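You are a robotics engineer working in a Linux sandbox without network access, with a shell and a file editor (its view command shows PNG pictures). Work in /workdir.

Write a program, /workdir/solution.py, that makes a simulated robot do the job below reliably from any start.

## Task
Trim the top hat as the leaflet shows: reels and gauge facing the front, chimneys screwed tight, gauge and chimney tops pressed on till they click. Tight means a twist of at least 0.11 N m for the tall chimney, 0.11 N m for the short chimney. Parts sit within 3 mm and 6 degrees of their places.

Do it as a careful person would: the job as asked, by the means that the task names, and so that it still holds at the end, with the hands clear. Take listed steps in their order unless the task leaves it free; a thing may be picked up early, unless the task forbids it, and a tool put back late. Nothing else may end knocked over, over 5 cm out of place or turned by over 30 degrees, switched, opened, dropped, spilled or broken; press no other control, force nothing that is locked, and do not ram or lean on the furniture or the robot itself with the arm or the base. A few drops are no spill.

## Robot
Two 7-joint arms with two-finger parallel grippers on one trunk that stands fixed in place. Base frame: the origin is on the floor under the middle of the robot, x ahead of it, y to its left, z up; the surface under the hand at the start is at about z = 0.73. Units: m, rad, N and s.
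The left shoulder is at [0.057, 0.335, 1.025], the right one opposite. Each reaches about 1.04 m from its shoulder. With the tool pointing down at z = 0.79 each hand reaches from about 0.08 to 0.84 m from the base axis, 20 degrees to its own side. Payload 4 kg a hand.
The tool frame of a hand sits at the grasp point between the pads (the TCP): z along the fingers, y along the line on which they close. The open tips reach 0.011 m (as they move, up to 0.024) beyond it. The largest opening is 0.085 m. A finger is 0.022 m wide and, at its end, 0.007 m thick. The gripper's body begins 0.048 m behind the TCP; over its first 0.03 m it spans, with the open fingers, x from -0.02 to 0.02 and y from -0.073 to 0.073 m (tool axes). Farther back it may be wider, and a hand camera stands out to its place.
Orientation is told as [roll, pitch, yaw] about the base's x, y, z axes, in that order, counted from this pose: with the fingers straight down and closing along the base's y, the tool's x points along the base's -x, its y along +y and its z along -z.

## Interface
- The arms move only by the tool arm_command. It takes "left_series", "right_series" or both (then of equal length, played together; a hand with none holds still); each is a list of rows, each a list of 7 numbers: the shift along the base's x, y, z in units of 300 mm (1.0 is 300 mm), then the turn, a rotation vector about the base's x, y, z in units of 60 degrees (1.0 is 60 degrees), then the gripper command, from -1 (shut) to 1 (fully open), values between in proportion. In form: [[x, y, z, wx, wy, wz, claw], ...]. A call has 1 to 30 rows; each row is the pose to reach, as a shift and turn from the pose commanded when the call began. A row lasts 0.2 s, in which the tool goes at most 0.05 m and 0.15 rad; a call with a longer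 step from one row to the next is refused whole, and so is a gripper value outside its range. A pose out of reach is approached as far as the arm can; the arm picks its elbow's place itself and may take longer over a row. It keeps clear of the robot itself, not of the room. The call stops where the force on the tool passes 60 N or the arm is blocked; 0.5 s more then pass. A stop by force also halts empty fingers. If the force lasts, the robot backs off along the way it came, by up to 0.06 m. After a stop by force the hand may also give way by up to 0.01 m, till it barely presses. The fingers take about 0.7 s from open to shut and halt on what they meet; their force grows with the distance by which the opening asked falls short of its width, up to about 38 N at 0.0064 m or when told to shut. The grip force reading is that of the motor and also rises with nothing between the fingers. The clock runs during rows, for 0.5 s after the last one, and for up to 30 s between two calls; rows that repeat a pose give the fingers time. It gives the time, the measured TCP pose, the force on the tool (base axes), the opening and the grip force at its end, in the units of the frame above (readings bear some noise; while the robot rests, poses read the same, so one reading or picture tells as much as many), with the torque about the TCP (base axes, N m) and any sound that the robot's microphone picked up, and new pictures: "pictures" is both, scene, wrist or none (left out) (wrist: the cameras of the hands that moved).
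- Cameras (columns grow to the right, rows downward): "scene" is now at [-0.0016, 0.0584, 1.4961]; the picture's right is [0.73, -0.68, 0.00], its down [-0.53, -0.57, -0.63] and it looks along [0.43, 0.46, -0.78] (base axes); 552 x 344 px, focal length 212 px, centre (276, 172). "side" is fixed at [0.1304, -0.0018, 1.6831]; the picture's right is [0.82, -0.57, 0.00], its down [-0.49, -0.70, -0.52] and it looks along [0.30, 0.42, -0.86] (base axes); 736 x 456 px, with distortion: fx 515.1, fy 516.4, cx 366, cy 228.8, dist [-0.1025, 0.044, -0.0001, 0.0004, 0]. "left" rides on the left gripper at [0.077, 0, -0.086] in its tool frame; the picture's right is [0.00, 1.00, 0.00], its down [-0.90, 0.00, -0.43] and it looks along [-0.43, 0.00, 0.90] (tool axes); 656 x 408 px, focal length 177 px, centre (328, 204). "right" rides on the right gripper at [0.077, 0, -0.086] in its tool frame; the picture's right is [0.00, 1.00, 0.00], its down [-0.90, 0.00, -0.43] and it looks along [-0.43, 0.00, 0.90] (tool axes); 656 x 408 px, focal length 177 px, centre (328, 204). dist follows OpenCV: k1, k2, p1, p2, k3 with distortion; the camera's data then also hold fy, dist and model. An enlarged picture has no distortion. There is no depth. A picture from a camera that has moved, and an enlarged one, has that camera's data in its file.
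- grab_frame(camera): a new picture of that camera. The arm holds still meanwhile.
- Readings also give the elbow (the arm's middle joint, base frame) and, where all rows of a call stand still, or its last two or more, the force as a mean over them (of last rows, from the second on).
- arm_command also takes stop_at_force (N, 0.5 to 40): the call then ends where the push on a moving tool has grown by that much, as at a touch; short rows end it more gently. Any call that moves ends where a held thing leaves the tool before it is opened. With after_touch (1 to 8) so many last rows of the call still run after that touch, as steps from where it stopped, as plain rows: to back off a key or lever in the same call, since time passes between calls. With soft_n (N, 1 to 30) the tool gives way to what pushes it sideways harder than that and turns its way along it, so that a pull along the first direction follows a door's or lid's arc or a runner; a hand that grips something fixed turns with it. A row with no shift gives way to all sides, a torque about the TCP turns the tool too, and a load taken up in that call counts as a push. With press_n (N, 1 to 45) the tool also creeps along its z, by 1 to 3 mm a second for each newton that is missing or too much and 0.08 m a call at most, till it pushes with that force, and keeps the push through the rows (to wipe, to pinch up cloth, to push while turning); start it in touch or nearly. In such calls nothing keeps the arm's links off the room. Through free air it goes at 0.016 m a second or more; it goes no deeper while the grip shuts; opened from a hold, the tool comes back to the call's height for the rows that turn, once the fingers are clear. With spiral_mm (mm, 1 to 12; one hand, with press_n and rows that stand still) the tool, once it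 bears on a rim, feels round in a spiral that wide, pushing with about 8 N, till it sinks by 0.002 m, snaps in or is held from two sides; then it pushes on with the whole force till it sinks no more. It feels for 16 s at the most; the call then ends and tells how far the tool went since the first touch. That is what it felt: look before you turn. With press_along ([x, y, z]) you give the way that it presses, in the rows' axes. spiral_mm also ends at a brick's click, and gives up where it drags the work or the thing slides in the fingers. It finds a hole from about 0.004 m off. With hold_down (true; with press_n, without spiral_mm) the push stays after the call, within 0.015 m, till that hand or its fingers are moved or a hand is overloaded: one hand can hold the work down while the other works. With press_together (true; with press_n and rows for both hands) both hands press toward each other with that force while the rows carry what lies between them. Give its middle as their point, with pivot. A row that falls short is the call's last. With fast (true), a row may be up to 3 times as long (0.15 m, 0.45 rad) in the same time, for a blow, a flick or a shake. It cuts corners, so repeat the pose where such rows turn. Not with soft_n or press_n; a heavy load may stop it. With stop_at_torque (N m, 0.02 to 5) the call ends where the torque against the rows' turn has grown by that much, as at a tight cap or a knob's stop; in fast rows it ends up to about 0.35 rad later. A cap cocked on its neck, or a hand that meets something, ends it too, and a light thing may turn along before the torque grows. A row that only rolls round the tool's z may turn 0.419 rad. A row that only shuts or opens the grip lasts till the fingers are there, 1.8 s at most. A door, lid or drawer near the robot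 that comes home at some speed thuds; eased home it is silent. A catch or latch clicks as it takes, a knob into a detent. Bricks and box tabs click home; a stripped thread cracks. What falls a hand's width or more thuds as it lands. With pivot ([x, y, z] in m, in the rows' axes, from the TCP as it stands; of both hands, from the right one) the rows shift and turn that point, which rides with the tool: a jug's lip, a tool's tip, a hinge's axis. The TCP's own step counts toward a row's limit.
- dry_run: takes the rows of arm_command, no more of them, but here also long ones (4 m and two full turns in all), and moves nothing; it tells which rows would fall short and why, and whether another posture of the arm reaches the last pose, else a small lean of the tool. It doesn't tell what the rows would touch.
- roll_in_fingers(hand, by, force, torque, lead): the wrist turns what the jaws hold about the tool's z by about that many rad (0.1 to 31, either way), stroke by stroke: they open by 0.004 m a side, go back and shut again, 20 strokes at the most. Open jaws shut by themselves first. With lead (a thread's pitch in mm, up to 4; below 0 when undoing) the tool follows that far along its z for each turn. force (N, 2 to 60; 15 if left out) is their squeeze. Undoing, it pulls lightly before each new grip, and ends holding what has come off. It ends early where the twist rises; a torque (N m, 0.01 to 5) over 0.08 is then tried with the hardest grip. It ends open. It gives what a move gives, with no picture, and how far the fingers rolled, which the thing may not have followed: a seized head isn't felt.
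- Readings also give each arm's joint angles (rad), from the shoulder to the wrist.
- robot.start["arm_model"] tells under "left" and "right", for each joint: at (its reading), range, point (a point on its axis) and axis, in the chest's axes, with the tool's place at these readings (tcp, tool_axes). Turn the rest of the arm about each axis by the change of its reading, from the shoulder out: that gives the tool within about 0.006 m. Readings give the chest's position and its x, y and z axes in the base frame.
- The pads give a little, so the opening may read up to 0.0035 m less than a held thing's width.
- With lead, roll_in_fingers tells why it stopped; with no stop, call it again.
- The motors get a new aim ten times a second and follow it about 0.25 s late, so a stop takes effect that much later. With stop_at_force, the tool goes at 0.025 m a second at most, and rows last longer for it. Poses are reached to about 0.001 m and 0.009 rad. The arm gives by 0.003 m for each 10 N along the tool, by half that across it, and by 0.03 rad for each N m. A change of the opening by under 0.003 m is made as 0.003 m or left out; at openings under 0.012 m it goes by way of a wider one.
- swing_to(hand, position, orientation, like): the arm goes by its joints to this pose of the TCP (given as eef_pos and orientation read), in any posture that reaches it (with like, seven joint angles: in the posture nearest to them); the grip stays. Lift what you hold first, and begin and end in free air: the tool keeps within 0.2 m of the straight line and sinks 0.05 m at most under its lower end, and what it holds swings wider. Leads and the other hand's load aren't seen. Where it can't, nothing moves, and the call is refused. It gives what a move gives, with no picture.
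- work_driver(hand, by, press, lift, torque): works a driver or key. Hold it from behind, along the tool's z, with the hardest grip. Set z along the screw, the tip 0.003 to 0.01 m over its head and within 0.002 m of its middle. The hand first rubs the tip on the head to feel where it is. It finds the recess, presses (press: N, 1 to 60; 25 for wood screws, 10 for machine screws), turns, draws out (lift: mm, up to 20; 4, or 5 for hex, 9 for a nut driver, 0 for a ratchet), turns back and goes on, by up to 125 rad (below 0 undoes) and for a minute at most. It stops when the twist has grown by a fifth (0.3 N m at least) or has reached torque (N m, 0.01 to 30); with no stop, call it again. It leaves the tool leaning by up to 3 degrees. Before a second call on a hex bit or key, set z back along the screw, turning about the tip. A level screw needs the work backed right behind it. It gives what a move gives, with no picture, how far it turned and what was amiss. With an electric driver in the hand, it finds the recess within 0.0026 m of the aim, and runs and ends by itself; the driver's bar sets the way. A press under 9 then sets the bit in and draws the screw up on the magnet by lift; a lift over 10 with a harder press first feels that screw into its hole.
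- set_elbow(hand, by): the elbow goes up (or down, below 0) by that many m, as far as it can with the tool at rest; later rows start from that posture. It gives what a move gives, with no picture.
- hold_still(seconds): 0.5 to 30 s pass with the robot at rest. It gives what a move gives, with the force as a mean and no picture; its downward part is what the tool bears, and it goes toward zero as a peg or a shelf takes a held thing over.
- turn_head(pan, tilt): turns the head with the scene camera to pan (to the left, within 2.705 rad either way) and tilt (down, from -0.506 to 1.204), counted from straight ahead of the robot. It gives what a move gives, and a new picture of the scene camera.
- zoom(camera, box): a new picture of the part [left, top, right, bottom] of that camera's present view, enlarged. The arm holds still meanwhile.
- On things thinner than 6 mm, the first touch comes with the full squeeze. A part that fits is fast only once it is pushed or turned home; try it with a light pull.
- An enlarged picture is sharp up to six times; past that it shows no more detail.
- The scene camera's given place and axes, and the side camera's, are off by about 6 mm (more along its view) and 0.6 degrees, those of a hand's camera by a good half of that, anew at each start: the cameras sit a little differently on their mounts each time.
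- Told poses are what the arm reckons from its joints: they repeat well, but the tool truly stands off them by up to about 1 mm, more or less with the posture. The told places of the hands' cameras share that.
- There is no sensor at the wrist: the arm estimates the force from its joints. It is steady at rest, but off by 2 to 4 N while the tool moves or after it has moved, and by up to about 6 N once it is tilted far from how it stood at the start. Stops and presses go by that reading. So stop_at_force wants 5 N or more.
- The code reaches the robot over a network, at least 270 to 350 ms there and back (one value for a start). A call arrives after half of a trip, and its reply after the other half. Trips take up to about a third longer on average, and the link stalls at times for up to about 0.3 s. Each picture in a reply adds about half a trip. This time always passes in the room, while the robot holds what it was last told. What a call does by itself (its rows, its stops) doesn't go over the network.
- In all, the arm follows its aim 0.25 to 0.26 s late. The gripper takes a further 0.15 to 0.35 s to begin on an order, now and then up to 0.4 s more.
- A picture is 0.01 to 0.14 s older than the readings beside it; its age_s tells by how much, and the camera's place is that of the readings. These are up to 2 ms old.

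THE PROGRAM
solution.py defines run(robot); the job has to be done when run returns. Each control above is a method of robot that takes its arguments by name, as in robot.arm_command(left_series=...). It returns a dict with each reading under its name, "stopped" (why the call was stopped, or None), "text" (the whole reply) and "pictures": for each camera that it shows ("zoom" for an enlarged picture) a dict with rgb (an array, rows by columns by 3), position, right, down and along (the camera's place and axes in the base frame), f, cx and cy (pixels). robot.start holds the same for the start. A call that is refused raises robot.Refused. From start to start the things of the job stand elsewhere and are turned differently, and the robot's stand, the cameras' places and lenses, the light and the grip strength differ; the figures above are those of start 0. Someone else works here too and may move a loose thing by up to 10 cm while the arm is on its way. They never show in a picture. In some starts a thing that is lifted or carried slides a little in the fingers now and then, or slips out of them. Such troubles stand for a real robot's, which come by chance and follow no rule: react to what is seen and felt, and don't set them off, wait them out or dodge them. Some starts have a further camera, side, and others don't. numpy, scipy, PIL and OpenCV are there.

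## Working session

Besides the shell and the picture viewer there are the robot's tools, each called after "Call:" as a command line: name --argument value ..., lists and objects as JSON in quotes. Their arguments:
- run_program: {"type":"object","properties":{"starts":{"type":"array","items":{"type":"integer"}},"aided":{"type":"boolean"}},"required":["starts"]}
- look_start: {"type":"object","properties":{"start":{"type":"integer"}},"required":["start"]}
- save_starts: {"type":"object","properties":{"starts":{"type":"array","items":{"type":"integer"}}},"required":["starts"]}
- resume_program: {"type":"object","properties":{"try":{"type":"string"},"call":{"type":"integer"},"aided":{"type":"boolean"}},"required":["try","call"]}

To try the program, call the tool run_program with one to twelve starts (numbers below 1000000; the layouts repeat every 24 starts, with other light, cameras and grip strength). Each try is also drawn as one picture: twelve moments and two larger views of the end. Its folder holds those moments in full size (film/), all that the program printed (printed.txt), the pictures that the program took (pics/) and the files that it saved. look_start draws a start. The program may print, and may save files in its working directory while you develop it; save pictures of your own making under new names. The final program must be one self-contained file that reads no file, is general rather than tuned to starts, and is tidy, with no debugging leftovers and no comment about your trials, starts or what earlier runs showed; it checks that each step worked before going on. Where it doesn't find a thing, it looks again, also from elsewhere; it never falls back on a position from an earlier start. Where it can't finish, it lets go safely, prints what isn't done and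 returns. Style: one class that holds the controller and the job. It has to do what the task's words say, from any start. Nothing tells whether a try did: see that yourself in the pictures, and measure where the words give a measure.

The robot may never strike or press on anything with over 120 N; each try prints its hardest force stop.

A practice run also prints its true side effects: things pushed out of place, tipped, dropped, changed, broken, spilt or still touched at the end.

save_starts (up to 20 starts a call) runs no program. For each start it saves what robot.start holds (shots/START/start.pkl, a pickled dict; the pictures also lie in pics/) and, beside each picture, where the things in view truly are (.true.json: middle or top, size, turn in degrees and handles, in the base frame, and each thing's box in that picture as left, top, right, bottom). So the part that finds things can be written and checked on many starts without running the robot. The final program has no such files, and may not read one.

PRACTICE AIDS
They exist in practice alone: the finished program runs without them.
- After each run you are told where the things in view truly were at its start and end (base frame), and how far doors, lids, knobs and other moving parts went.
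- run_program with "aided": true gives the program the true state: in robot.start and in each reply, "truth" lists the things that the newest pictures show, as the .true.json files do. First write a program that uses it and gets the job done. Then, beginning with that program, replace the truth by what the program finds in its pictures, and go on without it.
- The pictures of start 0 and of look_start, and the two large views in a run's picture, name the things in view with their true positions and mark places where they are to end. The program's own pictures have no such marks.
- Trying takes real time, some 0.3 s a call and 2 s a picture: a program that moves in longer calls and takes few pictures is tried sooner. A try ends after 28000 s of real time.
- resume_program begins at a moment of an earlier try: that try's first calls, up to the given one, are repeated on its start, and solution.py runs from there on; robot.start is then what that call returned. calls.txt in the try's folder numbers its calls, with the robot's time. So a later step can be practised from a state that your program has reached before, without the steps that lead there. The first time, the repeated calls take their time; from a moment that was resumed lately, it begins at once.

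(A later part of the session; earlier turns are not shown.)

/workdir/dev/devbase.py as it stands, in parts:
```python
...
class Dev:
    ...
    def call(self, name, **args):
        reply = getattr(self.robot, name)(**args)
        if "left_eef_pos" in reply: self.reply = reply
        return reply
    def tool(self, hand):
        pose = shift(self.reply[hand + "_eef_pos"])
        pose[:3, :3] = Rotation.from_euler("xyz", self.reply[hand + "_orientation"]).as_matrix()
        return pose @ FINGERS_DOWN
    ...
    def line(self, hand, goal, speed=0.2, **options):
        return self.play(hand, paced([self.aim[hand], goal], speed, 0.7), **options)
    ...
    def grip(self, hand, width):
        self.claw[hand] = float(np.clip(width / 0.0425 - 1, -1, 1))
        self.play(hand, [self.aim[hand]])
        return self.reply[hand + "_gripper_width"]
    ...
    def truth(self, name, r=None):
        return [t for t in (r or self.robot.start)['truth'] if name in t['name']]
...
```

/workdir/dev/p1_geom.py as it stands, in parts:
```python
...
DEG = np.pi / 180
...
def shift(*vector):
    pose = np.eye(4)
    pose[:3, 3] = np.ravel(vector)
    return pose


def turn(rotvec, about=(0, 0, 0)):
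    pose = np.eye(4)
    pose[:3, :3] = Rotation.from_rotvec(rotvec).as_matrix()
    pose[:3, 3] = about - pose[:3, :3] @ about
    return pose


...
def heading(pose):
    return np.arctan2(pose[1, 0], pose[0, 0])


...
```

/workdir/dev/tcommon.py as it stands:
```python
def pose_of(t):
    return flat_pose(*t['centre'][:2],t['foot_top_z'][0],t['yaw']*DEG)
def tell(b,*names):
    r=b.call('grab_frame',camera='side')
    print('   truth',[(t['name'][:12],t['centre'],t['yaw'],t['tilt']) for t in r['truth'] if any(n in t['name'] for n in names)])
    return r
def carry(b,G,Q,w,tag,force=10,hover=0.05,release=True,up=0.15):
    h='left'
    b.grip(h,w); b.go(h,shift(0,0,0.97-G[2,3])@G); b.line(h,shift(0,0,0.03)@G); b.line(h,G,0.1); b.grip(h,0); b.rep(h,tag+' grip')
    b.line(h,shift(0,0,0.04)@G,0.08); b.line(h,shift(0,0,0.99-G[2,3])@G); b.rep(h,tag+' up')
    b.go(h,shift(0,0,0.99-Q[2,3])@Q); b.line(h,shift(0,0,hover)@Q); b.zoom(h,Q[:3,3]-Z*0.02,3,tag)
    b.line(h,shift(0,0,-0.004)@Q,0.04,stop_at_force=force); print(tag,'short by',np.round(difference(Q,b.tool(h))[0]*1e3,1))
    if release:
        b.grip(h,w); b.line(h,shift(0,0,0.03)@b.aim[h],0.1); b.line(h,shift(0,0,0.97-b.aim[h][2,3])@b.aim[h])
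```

Call:
resume_program --try "009_start6" --call 101 --aided true

```text
start 6: the program ran to its end; ended at 350 s after 56 calls; force stops 0; side effects: th short is still touched; picture: runs/014_start6/film.png
truly, at the start (base frame, m): felt top hat middle [0.45, 0.5, 0.794], turned -90.0 degrees; leather hatband middle [0.431, 0.821, 0.756], turned -156.0 degrees; red thread reel middle [0.325, 0.23, 0.757], turned -90.0 degrees; yellow thread reel middle [0.325, 0.35, 0.757], turned -90.0 degrees; green thread reel middle [0.33, 0.17, 0.757], turned -90.0 degrees; blue thread reel middle [0.325, 0.29, 0.757], turned -90.0 degrees; purple thread reel middle [0.385, 0.195, 0.757], turned -90.0 degrees; copper feather middle [0.575, 0.245, 0.8], turned -90.0 degrees; copper feather middle [0.575, 0.185, 0.8], turned -90.0 degrees; crown plate middle [0.476, 0.275, 0.748], turned -90.0 degrees; tall chimney middle [0.51, 0.175, 0.773], turned -90.0 degrees; cone cowl middle [0.265, 0.148, 0.744], turned -86.0 degrees; short chimney middle [0.445, 0.175, 0.762], turned -90.0 degrees; ball whistle middle [0.261, 0.235, 0.743], turned 4.0 degrees; steam gauge middle [0.57, 0.32, 0.769], turned -90.0 degrees; grey project board middle [0.45, 0.5, 0.746], turned -90.0 degrees
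truly, at the end (base frame, m): felt top hat middle [0.451, 0.498, 0.794], turned -89.0 degrees; leather hatband middle [0.435, 0.498, 0.76], turned -88.0 degrees; red thread reel middle [0.377, 0.586, 0.764], turned 129.0 degrees; yellow thread reel middle [0.325, 0.35, 0.757], turned -90.0 degrees; green thread reel middle [0.336, 0.496, 0.764], turned -16.0 degrees; blue thread reel middle [0.325, 0.29, 0.757], turned -90.0 degrees; purple thread reel middle [0.382, 0.407, 0.764], turned 53.0 degrees; copper feather middle [0.575, 0.245, 0.8], turned -90.0 degrees; copper feather middle [0.575, 0.185, 0.8], turned -90.0 degrees; crown plate middle [0.448, 0.497, 0.84], turned -89.0 degrees; tall chimney middle [0.51, 0.175, 0.773], turned -90.0 degrees; cone cowl middle [0.265, 0.148, 0.744], turned -86.0 degrees; short chimney middle [0.468, 0.464, 0.857], turned -69.0 degrees; ball whistle middle [0.261, 0.235, 0.743], turned 4.0 degrees; steam gauge middle [0.57, 0.32, 0.769], turned -90.0 degrees; grey project board middle [0.45, 0.5, 0.746], turned -90.0 degrees
 54.0 []
0 tool -26.9 z 0.8628 [-0.9, -0.2, 4.2] 0.14 [] None hat [0.452, 0.499, 0.794] -94.0 chim -41.0 0.857 rel 53.0 []
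0 tool -31.0 z 0.8625 [-0.7, 0.0, 0.2] 0.26 [] None hat [0.455, 0.501, 0.794] -97.0 chim -45.0 0.857 rel 52.0 []
0 tool -35.1 z 0.8626 [0.8, -0.2, 0.9] 0.33 [] None hat [0.457, 0.501, 0.794] -101.0 chim -49.0 0.857 rel 52.0 []
0 tool -31.5 z 0.8626 [0.5, -0.5, 0.0] -0.16 [] None hat [0.457, 0.501, 0.794] -101.0 chim -48.0 0.857 rel 53.0 []
0 tool -27.6 z 0.8627 [1.8, 2.0, -0.9] -0.1 [] None hat [0.456, 0.501, 0.794] -99.0 chim -46.0 0.857 rel 53.0 []
0 tool -23.6 z 0.8628 [-0.1, -0.4, -1.4] 0.07 [] None hat [0.454, 0.501, 0.794] -95.0 chim -43.0 0.857 rel 52.0 []
0 tool -19.3 z 0.8629 [3.0, 0.7, 0.0] 0.1 [] None hat [0.451, 0.499, 0.794] -92.0 chim -39.0 0.857 rel 53.0 []
0 tool -15.5 z 0.8631 [-0.2, 0.5, 0.2] -0.09 [] None hat [0.45, 0.499, 0.794] -89.0 chim -36.0 0.857 rel 53.0 []
8 tool -21.3 z 0.8629 [-1.4, -0.5, 7.0] 0.04 [] None hat [0.45, 0.499, 0.794] -89.0 chim -38.0 0.857 rel 51.0 []
8 tool -27.2 z 0.8627 [-2.7, 0.7, 7.7] 0.1 [] None hat [0.45, 0.499, 0.794] -89.0 chim -44.0 0.857 rel 45.0 []
8 tool -33.0 z 0.8626 [3.3, -2.3, 5.4] 0.08 [] None hat [0.45, 0.499, 0.794] -89.0 chim -50.0 0.857 rel 39.0 []
8 tool -39.4 z 0.8625 [0.7, -0.3, 7.3] 0.05 [] None hat [0.45, 0.499, 0.794] -89.0 chim -57.0 0.857 rel 32.0 []
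8 tool -45.5 z 0.8624 [-0.1, -2.2, 7.1] 0.1 [] None hat [0.451, 0.498, 0.794] -89.0 chim -63.0 0.857 rel 26.0 []
8 tool -51.3 z 0.8625 [0.2, -0.2, 7.5] 0.2 [] None hat [0.451, 0.498, 0.794] -89.0 chim -69.0 0.857 rel 20.0 []
8 tool -57.0 z 0.8624 [-2.0, -1.8, 8.1] 0.05 [] None hat [0.451, 0.498, 0.794] -89.0 chim -74.0 0.857 rel 15.0 []
8 tool -63.1 z 0.8623 [-1.3, -0.9, 8.8] 0.12 [] None hat [0.451, 0.498, 0.794] -89.0 chim -80.0 0.856 rel 9.0 []
8 tool -69.1 z 0.8623 [-1.2, -2.5, 7.9] 0.17 [] None hat [0.451, 0.498, 0.794] -89.0 chim -87.0 0.856 rel 2.0 []
8 tool -75.5 z 0.8622 [-0.5, -2.1, 11.3] -0.09 [] None hat [0.451, 0.498, 0.794] -89.0 chim -93.0 0.856 rel 356.0 []
8 tool -69.5 z 0.8621 [0.9, -1.6, 6.2] -0.12 [] None hat [0.451, 0.498, 0.794] -89.0 chim -87.0 0.856 rel 2.0 []
8 tool -63.5 z 0.8621 [-1.0, -1.5, 7.9] 0.12 [] None hat [0.451, 0.498, 0.794] -89.0 chim -81.0 0.856 rel 8.0 []
8 tool -57.5 z 0.8621 [1.4, -3.1, 10.3] 0.16 [] None hat [0.451, 0.498, 0.794] -89.0 chim -75.0 0.857 rel 14.0 []
8 tool -51.3 z 0.8621 [2.0, -0.1, 6.0] 0.11 [] None hat [0.451, 0.498, 0.794] -89.0 chim -69.0 0.857 rel 20.0 []
```

```bash
cd /workdir && cat runs/014_start6/printed.txt | cut -c1-520 | head -70
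```

```text
time: 299.0
left_eef_pos: [0.4654, 0.4648, 0.8628]
left_orientation: [0.0, 0.01, 3.082]
left_wrist_force: [-2.1, -0.8, 0.3]
left_mean force: [-2.45, -0.23, -0.03]
left_moment: [-0.13, -0.37, 0.01]
left_gripper_width: 0.0272
left_finger_force: 36.1
left_joint angles: [-0.377, 0.503, -0.072, 1.852, 0.044, 0.778, 0.342]
left_elbow: [0.246, 0.4102, 1.394]
right_eef_pos: [0.3298, -0.4289, 1.0801]
right_orientation: [0.005, -0.002, -1.496]
right_wrist_force: [0.7, 3.0, 0.2]
right_mean force: [0.72, 2.9, 0.12]
right_moment: [-0.42, 0.15, 0.05]
right_gripper_width: 0.0852
right_finger_force: 0.1
right_joint angles: [0.18, -0.08, 0.496, 1.819, 0.038, 1.389, 1.953]
right_elbow: [0.0308, -0.342, 1.444]
left joints allow a turn about the tool's z of: [3.665, -4.538]
chest position: [-0.0001, 0.0, 1.0247]
chest axes: [[1.0, 0.0, 0.0], [0.0, 1.0, 0.0], [0.0, 0.0, 1.0]]
head pan, tilt: [0.646, 0.984] dict_keys(['stopped', 'text', 'time', 'left_eef_pos', 'left_orientation', 'left_wrist_force', 'left_mean force', 'left_moment', 'left_gripper_width', 'left_finger_force', 'left_joint angles', 'left_elbow', 'right_eef_pos', 'right_orientation', 'right_wrist_force', 'right_mean force', 'right_moment', 'right_gripper_width', 'right_finger_force', 'right_joint angles', 'right_elbow', "left joints allow a turn about the tool's z of", 'chest position', 'chest axes', 'head pan, tilt', 'truth
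0 tool -7.2 z 0.8628 [1.7, 0.0, 0.3] 0.03 [] None hat [0.45, 0.499, 0.794] -90.0 chim -28.0 0.857 rel 62.0 []
0 tool -10.6 z 0.8628 [0.4, -0.5, -2.0] 0.12 [] None hat [0.45, 0.499, 0.794] -90.0 chim -29.0 0.857 rel 61.0 []
0 tool -14.7 z 0.8628 [-1.8, 0.5, 1.0] 0.4 [] None hat [0.45, 0.499, 0.794] -90.0 chim -32.0 0.857 rel 58.0 []
0 tool -18.5 z 0.8628 [-1.4, 0.7, 1.5] 0.48 [] None hat [0.45, 0.499, 0.794] -90.0 chim -35.0 0.857 rel 55.0 []
0 tool -22.8 z 0.8628 [-1.3, -1.8, 1.5] -0.01 [] None hat [0.451, 0.499, 0.794] -92.0 chim -38.0 0.857 rel 54.0 []
0 tool -26.9 z 0.8628 [-0.9, -0.2, 4.2] 0.14 [] None hat [0.452, 0.499, 0.794] -94.0 chim -41.0 0.857 rel 53.0 []
0 tool -31.0 z 0.8625 [-0.7, 0.0, 0.2] 0.26 [] None hat [0.455, 0.501, 0.794] -97.0 chim -45.0 0.857 rel 52.0 []
0 tool -35.1 z 0.8626 [0.8, -0.2, 0.9] 0.33 [] None hat [0.457, 0.501, 0.794] -101.0 chim -49.0 0.857 rel 52.0 []
0 tool -31.5 z 0.8626 [0.5, -0.5, 0.0] -0.16 [] None hat [0.457, 0.501, 0.794] -101.0 chim -48.0 0.857 rel 53.0 []
0 tool -27.6 z 0.8627 [1.8, 2.0, -0.9] -0.1 [] None hat [0.456, 0.501, 0.794] -99.0 chim -46.0 0.857 rel 53.0 []
0 tool -23.6 z 0.8628 [-0.1, -0.4, -1.4] 0.07 [] None hat [0.454, 0.501, 0.794] -95.0 chim -43.0 0.857 rel 52.0 []
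0 tool -19.3 z 0.8629 [3.0, 0.7, 0.0] 0.1 [] None hat [0.451, 0.499, 0.794] -92.0 chim -39.0 0.857 rel 53.0 []
0 tool -15.5 z 0.8631 [-0.2, 0.5, 0.2] -0.09 [] None hat [0.45, 0.499, 0.794] -89.0 chim -36.0 0.857 rel 53.0 []
8 tool -21.3 z 0.8629 [-1.4, -0.5, 7.0] 0.04 [] None hat [0.45, 0.499, 0.794] -89.0 chim -38.0 0.857 rel 51.0 []
8 tool -27.2 z 0.8627 [-2.7, 0.7, 7.7] 0.1 [] None hat [0.45, 0.499, 0.794] -89.0 chim -44.0 0.857 rel 45.0 []
8 tool -33.0 z 0.8626 [3.3, -2.3, 5.4] 0.08 [] None hat [0.45, 0.499, 0.794] -89.0 chim -50.0 0.857 rel 39.0 []
8 tool -39.4 z 0.8625 [0.7, -0.3, 7.3] 0.05 [] None hat [0.45, 0.499, 0.794] -89.0 chim -57.0 0.857 rel 32.0 []
8 tool -45.5 z 0.8624 [-0.1, -2.2, 7.1] 0.1 [] None hat [0.451, 0.498, 0.794] -89.0 chim -63.0 0.857 rel 26.0 []
8 tool -51.3 z 0.8625 [0.2, -0.2, 7.5] 0.2 [] None hat [0.451, 0.498, 0.794] -89.0 chim -69.0 0.857 rel 20.0 []
8 tool -57.0 z 0.8624 [-2.0, -1.8, 8.1] 0.05 [] None hat [0.451, 0.498, 0.794] -89.0 chim -74.0 0.857 rel 15.0 []
8 tool -63.1 z 0.8623 [-1.3, -0.9, 8.8] 0.12 [] None hat [0.451, 0.498, 0.794] -89.0 chim -80.0 0.856 rel 9.0 []
8 tool -69.1 z 0.8623 [-1.2, -2.5, 7.9] 0.17 [] None hat [0.451, 0.498, 0.794] -89.0 chim -87.0 0.856 rel 2.0 []
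8 tool -75.5 z 0.8622 [-0.5, -2.1, 11.3] -0.09 [] None hat [0.451, 0.498, 0.794] -89.0 chim -93.0 0.856 rel 356.0 []
8 tool -69.5 z 0.8621 [0.9, -1.6, 6.2] -0.12 [] None hat [0.451, 0.498, 0.794] -89.0 chim -87.0 0.856 rel 2.0 []
8 tool -63.5 z 0.8621 [-1.0, -1.5, 7.9] 0.12 [] None hat [0.451, 0.498, 0.794] -89.0 chim -81.0 0.856 rel 8.0 []
8 tool -57.5 z 0.8621 [1.4, -3.1, 10.3] 0.16 [] None hat [0.451, 0.498, 0.794] -89.0 chim -75.0 0.857 rel 14.0 []
8 tool -51.3 z 0.8621 [2.0, -0.1, 6.0] 0.11 [] None hat [0.451, 0.498, 0.794] -89.0 chim -69.0 0.857 rel 20.0 []
```

```bash
cd /workdir && tail -1 runs/014_start6/calls.txt; cat > dev/t9.py <<'E'
def extra(r):
    return [l for l in r['text'].split('\n') if not l.startswith(('left_','right_','time','chest','head','left joints','right joints'))]
def yaws(b):
    r=b.call('grab_frame',camera='side'); t=b.truth('felt',r)[0]; c=b.truth('short',r)[0]
    return f"hat {t['centre']} {t['yaw']} chim {c['yaw']} {c['centre'][2]} rel {(c['yaw']-t['yaw'])%360} {extra(r)}"
def run(robot):
    b=Dev(robot); h='left'
    b.grip(h,0.04); b.line(h,shift(0,0,0.001)@b.aim[h]@turn(-Z*0.5)); b.grip(h,0)
    for press,steps,da in ((0,6,6),(0,6,-6),(4,4,6),(0,4,6)):
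        for s in range(steps):
            T=b.aim[h]; o=dict(press_n=press) if press else {}
            rows=[[0,0,0,0,0,-da/60,-1]]*3
            r=b.call('arm_command',left_series=rows,**o); b.aim[h]=b.tool(h)
            print(press,'tool %.1f z %.4f'%(heading(b.tool(h))/DEG,b.tool(h)[2,3]),r['left_wrist_force'][2],r['left_moment'][2],extra(r),yaws(b))
E
cat dev/p1_geom.py dev/p3_motion.py dev/devbase.py dev/tcommon.py dev/t9.py > solution.py; python3 -c "import solution"
```

```text
157 350.0 s grab_frame
```

Call:
resume_program --try "014_start6" --call 157 --aided true

```text
start 6: the program ran to its end; ended at 394 s after 43 calls; force stops 0; side effects: th short is still touched; picture: runs/015_start6/film.png
truly, at the start (base frame, m): felt top hat middle [0.45, 0.5, 0.794], turned -90.0 degrees; leather hatband middle [0.431, 0.821, 0.756], turned -156.0 degrees; red thread reel middle [0.325, 0.23, 0.757], turned -90.0 degrees; yellow thread reel middle [0.325, 0.35, 0.757], turned -90.0 degrees; green thread reel middle [0.33, 0.17, 0.757], turned -90.0 degrees; blue thread reel middle [0.325, 0.29, 0.757], turned -90.0 degrees; purple thread reel middle [0.385, 0.195, 0.757], turned -90.0 degrees; copper feather middle [0.575, 0.245, 0.8], turned -90.0 degrees; copper feather middle [0.575, 0.185, 0.8], turned -90.0 degrees; crown plate middle [0.476, 0.275, 0.748], turned -90.0 degrees; tall chimney middle [0.51, 0.175, 0.773], turned -90.0 degrees; cone cowl middle [0.265, 0.148, 0.744], turned -86.0 degrees; short chimney middle [0.445, 0.175, 0.762], turned -90.0 degrees; ball whistle middle [0.261, 0.235, 0.743], turned 4.0 degrees; steam gauge middle [0.57, 0.32, 0.769], turned -90.0 degrees; grey project board middle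 [0.45, 0.5, 0.746], turned -90.0 degrees
truly, at the end (base frame, m): felt top hat middle [0.452, 0.496, 0.794], turned -91.0 degrees; leather hatband middle [0.435, 0.497, 0.76], turned -90.0 degrees; red thread reel middle [0.38, 0.586, 0.764], turned 128.0 degrees; yellow thread reel middle [0.325, 0.35, 0.757], turned -90.0 degrees; green thread reel middle [0.337, 0.497, 0.764], turned -17.0 degrees; blue thread reel middle [0.325, 0.29, 0.757], turned -90.0 degrees; purple thread reel middle [0.38, 0.408, 0.764], turned 52.0 degrees; copper feather middle [0.575, 0.245, 0.8], turned -90.0 degrees; copper feather middle [0.575, 0.185, 0.8], turned -90.0 degrees; crown plate middle [0.448, 0.495, 0.84], turned -91.0 degrees; tall chimney middle [0.51, 0.175, 0.773], turned -90.0 degrees; cone cowl middle [0.265, 0.148, 0.744], turned -86.0 degrees; short chimney middle [0.467, 0.462, 0.856], turned -89.0 degrees; ball whistle middle [0.261, 0.235, 0.743], turned 4.0 degrees; steam gauge middle [0.57, 0.32, 0.769], turned -90.0 degrees; grey project board middle [0.45, 0.5, 0.746], turned -90.0 degrees
0 tool -28.3 z 0.8580 2.5 0.21 [] hat [0.452, 0.497, 0.794] -90.0 chim -71.0 0.857 rel 19.0 ['taken']
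0 tool -34.6 z 0.8578 0.5 -0.1 [] hat [0.452, 0.498, 0.794] -91.0 chim -73.0 0.857 rel 18.0 ['taken']
0 tool -40.2 z 0.8578 0.1 -0.13 [] hat [0.452, 0.498, 0.794] -91.0 chim -73.0 0.857 rel 18.0 ['taken']
0 tool -46.8 z 0.8578 -0.4 -0.12 [] hat [0.452, 0.498, 0.794] -91.0 chim -73.0 0.857 rel 18.0 ['taken']
0 tool -52.5 z 0.8578 0.5 -0.04 [] hat [0.452, 0.497, 0.794] -91.0 chim -73.0 0.857 rel 18.0 ['taken']
0 tool -58.4 z 0.8577 0.6 0.11 [] hat [0.452, 0.497, 0.794] -91.0 chim -78.0 0.857 rel 13.0 ['taken']
0 tool -52.6 z 0.8573 0.9 -0.02 [] hat [0.452, 0.496, 0.794] -91.0 chim -72.0 0.857 rel 19.0 ['taken']
0 tool -46.6 z 0.8575 2.0 0.07 [] hat [0.452, 0.496, 0.794] -91.0 chim -66.0 0.857 rel 25.0 ['taken']
0 tool -40.6 z 0.8577 -0.7 -0.09 [] hat [0.452, 0.497, 0.794] -91.0 chim -60.0 0.857 rel 31.0 ['taken']
0 tool -34.7 z 0.8576 -0.2 -0.12 [] hat [0.453, 0.497, 0.794] -90.0 chim -54.0 0.857 rel 36.0 ['taken']
0 tool -28.8 z 0.8576 1.2 -0.18 [] hat [0.453, 0.497, 0.794] -90.0 chim -48.0 0.857 rel 42.0 ['taken']
0 tool -22.6 z 0.8575 0.7 0.05 [] hat [0.453, 0.498, 0.794] -90.0 chim -42.0 0.857 rel 48.0 ['taken']
4 tool -28.3 z 0.8575 4.1 -0.1 [] hat [0.453, 0.497, 0.794] -90.0 chim -47.0 0.857 rel 43.0 ['taken']
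4 tool -34.6 z 0.8574 2.6 0.18 [] hat [0.453, 0.497, 0.794] -90.0 chim -53.0 0.857 rel 37.0 ['taken']
4 tool -40.4 z 0.8574 1.8 -0.05 [] hat [0.453, 0.497, 0.794] -90.0 chim -59.0 0.857 rel 31.0 ['taken']
4 tool -46.4 z 0.8573 3.2 0.12 [] hat [0.453, 0.497, 0.794] -90.0 chim -65.0 0.857 rel 25.0 ['taken']
0 tool -52.7 z 0.8573 2.9 0.11 [] hat [0.452, 0.496, 0.794] -91.0 chim -71.0 0.857 rel 20.0 ['taken']
0 tool -58.5 z 0.8573 3.0 0.0 [] hat [0.452, 0.496, 0.794] -91.0 chim -77.0 0.857 rel 14.0 ['taken']
0 tool -64.8 z 0.8572 1.8 0.07 [] hat [0.452, 0.496, 0.794] -91.0 chim -83.0 0.856 rel 8.0 ['taken']
0 tool -70.5 z 0.8572 7.3 0.01 [] hat [0.452, 0.496, 0.794] -91.0 chim -89.0 0.856 rel 2.0 ['taken']
```

```bash
cd /workdir && cat > dev/t9.py <<'E'
def extra(r):
    return [l for l in r['text'].split('\n') if not l.startswith(('left_','right_','time','chest','head','left joints','right joints','taken'))]
def yaws(b):
    r=b.call('grab_frame',camera='side'); t=b.truth('felt',r)[0]; c=b.truth('short',r)[0]; p=b.truth('plate',r)[0]
    return f"hat {t['yaw']} plate {p['yaw']} {p['foot_top_z']} chim {c['yaw']} {c['foot_top_z'][0]} rel {(c['yaw']-t['yaw'])%360} {extra(r)}"
def run(robot):
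    b=Dev(robot); h='left'
    b.line(h,shift(0,0,0.002)@b.aim[h]@turn(-Z*2.0)); b.grip(h,0); z0=b.tool(h)[2,3]
    for press,steps,da in ((0,4,6),(0,3,-6),(8,1,0),(0,3,6),(0,3,-6),(3,5,6),(0,3,6),(0,3,-6),(8,5,6),(0,3,6),(0,3,-6)):
        for s in range(steps):
            T=b.aim[h]; o=dict(press_n=press) if press else {}
            rows=[[0,0,0,0,0,-da/60,-1]]*3
            r=b.call('arm_command',left_series=rows,**o); b.aim[h]=b.tool(h)
            print(press,'tool %.1f z %.4f'%(heading(b.tool(h))/DEG,b.tool(h)[2,3]),r['left_gripper_width'],r['left_wrist_force'][2],r['left_moment'][2],extra(r),yaws(b))
        if press:
            b.grip(h,0.04); b.aim[h]=b.tool(h); print(' opened z',b.tool(h)[2,3],extra(b.reply)); b.line(h,shift(0,0,z0-b.tool(h)[2,3])@b.aim[h]@turn(-Z*steps*da*DEG)); b.grip(h,0)
E
cat dev/p1_geom.py dev/p3_motion.py dev/devbase.py dev/tcommon.py dev/t9.py > solution.py; python3 -c "import solution"
```

```text
(no output)
```

Call:
resume_program --try "009_start6" --call 101 --aided true

```text
start 6: the program ran to its end; ended at 381 s after 83 calls; force stops 0; side effects: th short is still touched; picture: runs/016_start6/film.png
truly, at the start (base frame, m): felt top hat middle [0.45, 0.5, 0.794], turned -90.0 degrees; leather hatband middle [0.431, 0.821, 0.756], turned -156.0 degrees; red thread reel middle [0.325, 0.23, 0.757], turned -90.0 degrees; yellow thread reel middle [0.325, 0.35, 0.757], turned -90.0 degrees; green thread reel middle [0.33, 0.17, 0.757], turned -90.0 degrees; blue thread reel middle [0.325, 0.29, 0.757], turned -90.0 degrees; purple thread reel middle [0.385, 0.195, 0.757], turned -90.0 degrees; copper feather middle [0.575, 0.245, 0.8], turned -90.0 degrees; copper feather middle [0.575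, 0.185, 0.8], turned -90.0 degrees; crown plate middle [0.476, 0.275, 0.748], turned -90.0 degrees; tall chimney middle [0.51, 0.175, 0.773], turned -90.0 degrees; cone cowl middle [0.265, 0.148, 0.744], turned -86.0 degrees; short chimney middle [0.445, 0.175, 0.762], turned -90.0 degrees; ball whistle middle [0.261, 0.235, 0.743], turned 4.0 degrees; steam gauge middle [0.57, 0.32, 0.769], turned -90.0 degrees; grey project board middle [0.45, 0.5, 0.746], turned -90.0 degrees
truly, at the end (base frame, m): felt top hat middle [0.454, 0.498, 0.794], turned -91.0 degrees; leather hatband middle [0.438, 0.499, 0.76], turned -91.0 degrees; red thread reel middle [0.384, 0.589, 0.764], turned 126.0 degrees; yellow thread reel middle [0.325, 0.35, 0.757], turned -90.0 degrees; green thread reel middle [0.339, 0.501, 0.764], turned -18.0 degrees; blue thread reel middle [0.325, 0.29, 0.757], turned -90.0 degrees; purple thread reel middle [0.381, 0.411, 0.764], turned 51.0 degrees; copper feather middle [0.575, 0.245, 0.8], turned -90.0 degrees; copper feather middle [0.575, 0.185, 0.8], turned -90.0 degrees; crown plate middle [0.45, 0.498, 0.84], turned -91.0 degrees; tall chimney middle [0.51, 0.175, 0.773], turned -90.0 degrees; cone cowl middle [0.265, 0.148, 0.744], turned -86.0 degrees; short chimney middle [0.469, 0.464, 0.857], turned -73.0 degrees; ball whistle middle [0.261, 0.235, 0.743], turned 4.0 degrees; steam gauge middle [0.57, 0.32, 0.769], turned -90.0 degrees; grey project board middle [0.45, 0.5, 0.746], turned -90.0 degrees
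34 rel 61.0 []
0 tool -9.3 z 0.8628 0.0269 2.0 0.1 [] hat -95.0 plate -95.0 [0.831, 0.85] chim -28.0 0.834 rel 67.0 []
3 tool -15.3 z 0.8627 0.0264 5.5 0.1 [] hat -95.0 plate -95.0 [0.831, 0.85] chim -34.0 0.834 rel 61.0 []
3 tool -21.3 z 0.8627 0.0264 8.6 0.15 [] hat -96.0 plate -96.0 [0.831, 0.85] chim -39.0 0.834 rel 57.0 []
3 tool -27.4 z 0.8626 0.0269 6.7 -0.04 [] hat -96.0 plate -96.0 [0.831, 0.85] chim -44.0 0.834 rel 52.0 []
3 tool -33.3 z 0.8623 0.0269 1.7 -0.02 [] hat -98.0 plate -97.0 [0.831, 0.85] chim -49.0 0.834 rel 49.0 []
3 tool -39.1 z 0.8623 0.0269 3.1 0.09 [] hat -98.0 plate -98.0 [0.831, 0.85] chim -55.0 0.834 rel 43.0 []
 opened z 0.8614 []
0 tool -15.2 z 0.8654 0.0275 -0.2 -0.1 [] hat -99.0 plate -99.0 [0.831, 0.85] chim -59.0 0.834 rel 40.0 []
0 tool -20.7 z 0.8655 0.0281 1.1 0.2 [] hat -99.0 plate -99.0 [0.831, 0.85] chim -59.0 0.834 rel 40.0 []
0 tool -27.1 z 0.8655 0.0281 -0.2 0.1 [] hat -99.0 plate -99.0 [0.831, 0.85] chim -59.0 0.834 rel 40.0 []
0 tool -21.5 z 0.8655 0.0281 0.9 -0.16 [] hat -99.0 plate -99.0 [0.831, 0.85] chim -58.0 0.834 rel 41.0 []
0 tool -15.2 z 0.8654 0.0281 2.7 -0.03 [] hat -99.0 plate -99.0 [0.831, 0.85] chim -52.0 0.834 rel 47.0 []
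0 tool -9.3 z 0.8653 0.0281 0.1 0.0 [] hat -99.0 plate -99.0 [0.831, 0.85] chim -50.0 0.834 rel 49.0 []
8 tool -15.1 z 0.8650 0.0281 9.5 -0.03 [] hat -99.0 plate -99.0 [0.831, 0.85] chim -56.0 0.834 rel 43.0 []
8 tool -21.2 z 0.8650 0.0281 7.3 0.17 [] hat -99.0 plate -99.0 [0.831, 0.85] chim -62.0 0.834 rel 37.0 []
8 tool -27.3 z 0.8649 0.0281 7.6 -0.01 [] hat -99.0 plate -99.0 [0.831, 0.85] chim -68.0 0.834 rel 31.0 []
8 tool -33.3 z 0.8649 0.0281 10.2 -0.01 [] hat -99.0 plate -99.0 [0.831, 0.85] chim -74.0 0.834 rel 25.0 []
8 tool -39.0 z 0.8649 0.0281 8.9 0.25 [] hat -99.0 plate -99.0 [0.831, 0.85] chim -80.0 0.834 rel 19.0 []
 opened z 0.865 []
0 tool -15.1 z 0.8610 0.0275 0.0 -0.12 [] hat -99.0 plate -99.0 [0.831, 0.85] chim -82.0 0.834 rel 17.0 []
0 tool -21.4 z 0.8612 0.0272 -0.3 0.01 [] hat -99.0 plate -99.0 [0.831, 0.85] chim -82.0 0.834 rel 17.0 []
0 tool -27.0 z 0.8611 0.0269 0.1 0.19 [] hat -99.0 plate -99.0 [0.831, 0.85] chim -82.0 0.834 rel 17.0 []
0 tool -21.6 z 0.8610 0.0269 -0.9 -0.11 [] hat -96.0 plate -96.0 [0.831, 0.85] chim -78.0 0.834 rel 18.0 []
0 tool -15.6 z 0.8608 0.0272 0.7 -0.06 [] hat -93.0 plate -93.0 [0.831, 0.85] chim -75.0 0.834 rel 18.0 []
0 tool -9.9 z 0.8607 0.0275 1.8 -0.29 [] hat -91.0 plate -91.0 [0.831, 0.85] chim -73.0 0.834 rel 18.0 []
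```

```bash
cd /workdir && cat runs/016_start6/printed.txt | cut -c1-220 | head -22
```

```text
0 tool -9.0 z 0.8652 0.0269 0.6 -0.14 [] hat -90.0 plate -90.0 [0.831, 0.85] chim -28.0 0.834 rel 62.0 []
0 tool -15.0 z 0.8652 0.0269 -1.1 0.14 [] hat -90.0 plate -90.0 [0.831, 0.85] chim -32.0 0.834 rel 58.0 []
0 tool -20.9 z 0.8652 0.0269 -0.8 0.19 [] hat -91.0 plate -91.0 [0.831, 0.85] chim -37.0 0.834 rel 54.0 []
0 tool -27.1 z 0.8650 0.0272 1.8 0.09 [] hat -94.0 plate -94.0 [0.831, 0.85] chim -42.0 0.834 rel 52.0 []
0 tool -21.9 z 0.8649 0.0269 1.7 -0.4 [] hat -94.0 plate -94.0 [0.831, 0.85] chim -42.0 0.834 rel 52.0 []
0 tool -15.6 z 0.8649 0.0269 -0.4 0.12 [] hat -94.0 plate -94.0 [0.831, 0.85] chim -36.0 0.834 rel 58.0 []
0 tool -9.4 z 0.8649 0.0269 0.9 0.16 [] hat -94.0 plate -94.0 [0.831, 0.85] chim -29.0 0.834 rel 65.0 []
8 tool -9.3 z 0.8646 0.0269 4.8 0.11 [] hat -94.0 plate -94.0 [0.831, 0.85] chim -29.0 0.834 rel 65.0 []
 opened z 0.8645 []
0 tool -14.8 z 0.8627 0.0264 -0.5 0.16 [] hat -94.0 plate -94.0 [0.831, 0.85] chim -33.0 0.834 rel 61.0 []
0 tool -20.5 z 0.8627 0.0269 0.3 0.35 [] hat -94.0 plate -94.0 [0.831, 0.85] chim -37.0 0.834 rel 57.0 []
0 tool -27.2 z 0.8626 0.0269 0.3 0.25 [] hat -96.0 plate -96.0 [0.831, 0.85] chim -43.0 0.834 rel 53.0 []
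0 tool -21.5 z 0.8628 0.0264 0.9 -0.04 [] hat -96.0 plate -96.0 [0.831, 0.85] chim -39.0 0.834 rel 57.0 []
0 tool -15.4 z 0.8628 0.0269 0.5 -0.19 [] hat -95.0 plate -95.0 [0.831, 0.85] chim -34.0 0.834 rel 61.0 []
0 tool -9.3 z 0.8628 0.0269 2.0 0.1 [] hat -95.0 plate -95.0 [0.831, 0.85] chim -28.0 0.834 rel 67.0 []
3 tool -15.3 z 0.8627 0.0264 5.5 0.1 [] hat -95.0 plate -95.0 [0.831, 0.85] chim -34.0 0.834 rel 61.0 []
3 tool -21.3 z 0.8627 0.0264 8.6 0.15 [] hat -96.0 plate -96.0 [0.831, 0.85] chim -39.0 0.834 rel 57.0 []
3 tool -27.4 z 0.8626 0.0269 6.7 -0.04 [] hat -96.0 plate -96.0 [0.831, 0.85] chim -44.0 0.834 rel 52.0 []
3 tool -33.3 z 0.8623 0.0269 1.7 -0.02 [] hat -98.0 plate -97.0 [0.831, 0.85] chim -49.0 0.834 rel 49.0 []
3 tool -39.1 z 0.8623 0.0269 3.1 0.09 [] hat -98.0 plate -98.0 [0.831, 0.85] chim -55.0 0.834 rel 43.0 []
 opened z 0.8614 []
0 tool -15.2 z 0.8654 0.0275 -0.2 -0.1 [] hat -99.0 plate -99.0 [0.831, 0.85] chim -59.0 0.834 rel 40.0 []
```

```bash
cd /workdir && cat > dev/t9.py <<'E'
def extra(r):
    return [l for l in r['text'].split('\n') if not l.startswith(('left_','right_','time','chest','head','left joints','right joints','taken'))]
def yaws(b):
    r=b.call('grab_frame',camera='side'); t=b.truth('felt',r)[0]; c=b.truth('short',r)[0]; p=b.truth('plate',r)[0]
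    return f"hat {t['yaw']} plate {p['yaw']} {p['foot_top_z'][0]} chim {c['yaw']} {c['foot_top_z'][0]} rel {(c['yaw']-t['yaw'])%360} {extra(r)}"
def run(robot):
    b=Dev(robot); h='left'
    def steps(n,da,claw):
        M=[];F=[];X=[]
        for s in range(n):
            r=b.call('arm_command',left_series=[[0,0,0,0,0,-da/60,claw]]); M.append(r['left_moment'][2]); F.append(r['left_wrist_force'][2]); X+=extra(r)
        b.aim[h]=turn(-Z*n*da*DEG,b.aim[h][:3,3])@b.aim[h]
        print('da',da,'tool %.1f z %.4f'%(heading(b.tool(h))/DEG,b.tool(h)[2,3]),r['left_gripper_width'],'F %.1f M %.2f'%(np.mean(F),np.mean(M)),M,X,yaws(b))
    b.line(h,shift(0,0,0.003)@b.aim[h]@turn(-Z*3.5)); steps(8,3,b.claw[h]); steps(8,-3,b.claw[h]); b.grip(h,0)
    b.line(h,shift(0,0,-0.003)@b.aim[h])
    for k in range(10): steps(6,5,-1)
    steps(6,-3,-1)
E
cat dev/p1_geom.py dev/p3_motion.py dev/devbase.py dev/tcommon.py dev/t9.py > solution.py; python3 -c "import solution"
```

```text
(no output)
```

Call:
resume_program --try "009_start6" --call 101 --aided true

```text
start 6: the program ran to its end; ended at 389 s after 98 calls; force stops 0; side effects: th short is still touched; th band does not stay where it was left; picture: runs/017_start6/film.png
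truly, at the start (base frame, m): felt top hat middle [0.45, 0.5, 0.794], turned -90.0 degrees; leather hatband middle [0.431, 0.821, 0.756], turned -156.0 degrees; red thread reel middle [0.325, 0.23, 0.757], turned -90.0 degrees; yellow thread reel middle [0.325, 0.35, 0.757], turned -90.0 degrees; green thread reel middle [0.33, 0.17, 0.757], turned -90.0 degrees; blue thread reel middle [0.325, 0.29, 0.757], turned -90.0 degrees; purple thread reel middle [0.385, 0.195, 0.757], turned -90.0 degrees; copper feather middle [0.575, 0.245, 0.8], turned -90.0 degrees; copper feather middle [0.575, 0.185, 0.8], turned -90.0 degrees; crown plate middle [0.476, 0.275, 0.748], turned -90.0 degrees; tall chimney middle [0.51, 0.175, 0.773], turned -90.0 degrees; cone cowl middle [0.265, 0.148, 0.744], turned -86.0 degrees; short chimney middle [0.445, 0.175, 0.762], turned -90.0 degrees; ball whistle middle [0.261, 0.235, 0.743], turned 4.0 degrees; steam gauge middle [0.57, 0.32, 0.769], turned -90.0 degrees; grey project board middle [0.45, 0.5, 0.746], turned -90.0 degrees
truly, at the end (base frame, m): felt top hat middle [0.422, 0.437, 0.796], turned -114.0 degrees; leather hatband middle [0.408, 0.443, 0.762], turned -114.0 degrees; red thread reel middle [0.395, 0.547, 0.766], turned 103.0 degrees; yellow thread reel middle [0.307, 0.337, 0.757], turned -97.0 degrees; green thread reel middle [0.318, 0.483, 0.765], turned -41.0 degrees; blue thread reel middle [0.324, 0.29, 0.757], turned -90.0 degrees; purple thread reel middle [0.322, 0.384, 0.764], turned 28.0 degrees; copper feather middle [0.574, 0.245, 0.8], turned -90.0 degrees; copper feather middle [0.574, 0.185, 0.8], turned -90.0 degrees; crown plate middle [0.419, 0.439, 0.842], turned -114.0 degrees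; tall chimney middle [0.509, 0.175, 0.773], turned -90.0 degrees; cone cowl middle [0.265, 0.148, 0.744], turned -86.0 degrees; short chimney middle [0.421, 0.399, 0.858], turned -65.0 degrees; ball whistle middle [0.261, 0.235, 0.743], turned 4.0 degrees; steam gauge middle [0.569, 0.32, 0.769], turned -90.0 degrees; grey project board middle [0.449, 0.5, 0.746], turned -90.0 degrees
 rad)', 'left hand out of reach, approached as far as the arm can: row 1 (row 1: joint 6, 7 at its end (1 is at the shoulder); short by 0.001 m and 0.087 rad)'] hat -110.0 plate -110.0 0.831 chim -76.0 0.835 rel 34.0 []
da 5 tool 111.2 z 0.8651 0.0287 F 10.2 M 0.01 [0.06, 0.06, 0.04, -0.04, -0.02, -0.04] ['left hand out of reach, approached as far as the arm can: row 1 (row 1: joint 6, 7 at its end (1 is at the shoulder); short by 0.001 m and 0.087 rad)', 'left hand out of reach, approached as far as the arm can: row 1 (row 1: joint 6, 7 at its end (1 is at the shoulder); short by 0.001 m and 0.087 rad)', 'left hand out of reach, approached as far as the arm can: row 1 (row 1: joint 6, 7 at its end (1 is at the shoulder); short by 0.001 m and 0.087 rad)', 'left hand out of reach, approached as far as the arm can: row 1 (row 1: joint 6, 7 at its end (1 is at the shoulder); short by 0.001 m and 0.087 rad)', 'left hand out of reach, approached as far as the arm can: row 1 (row 1: joint 6, 7 at its end (1 is at the shoulder); short by 0.001 m and 0.087 rad)', 'left hand out of reach, approached as far as the arm can: row 1 (row 1: joint 6, 7 at its end (1 is at the shoulder); short by 0.001 m and 0.087 rad)'] hat -112.0 plate -112.0 0.831 chim -79.0 0.835 rel 33.0 []
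da 5 tool 109.0 z 0.8664 0.0292 F 11.6 M -0.07 [-0.08, -0.06, -0.01, -0.04, -0.13, -0.08] ['left hand out of reach, approached as far as the arm can: row 1 (row 1: joint 6, 7 at its end (1 is at the shoulder); short by 0.001 m and 0.087 rad)', 'left hand out of reach, approached as far as the arm can: row 1 (row 1: joint 6, 7 at its end (1 is at the shoulder); short by 0.001 m and 0.087 rad)', 'left hand out of reach, approached as far as the arm can: row 1 (row 1: joint 6, 7 at its end (1 is at the shoulder); short by 0.001 m and 0.087 rad)', 'left hand out of reach, approached as far as the arm can: row 1 (row 1: joint 6, 7 at its end (1 is at the shoulder); short by 0.001 m and 0.087 rad)', 'left hand out of reach, approached as far as the arm can: row 1 (row 1: joint 6, 7 at its end (1 is at the shoulder); short by 0.001 m and 0.087 rad)', 'left hand out of reach, approached as far as the arm can: row 1 (row 1: joint 6, 7 at its end (1 is at the shoulder); short by 0.001 m and 0.087 rad)'] hat -115.0 plate -115.0 0.832 chim -82.0 0.836 rel 33.0 []
da -3 tool 126.6 z 0.8655 0.0292 F 10.5 M 0.05 [0.15, 0.05, 0.08, -0.08, 0.11, -0.01] [] hat -114.0 plate -114.0 0.832 chim -65.0 0.835 rel 49.0 []
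```

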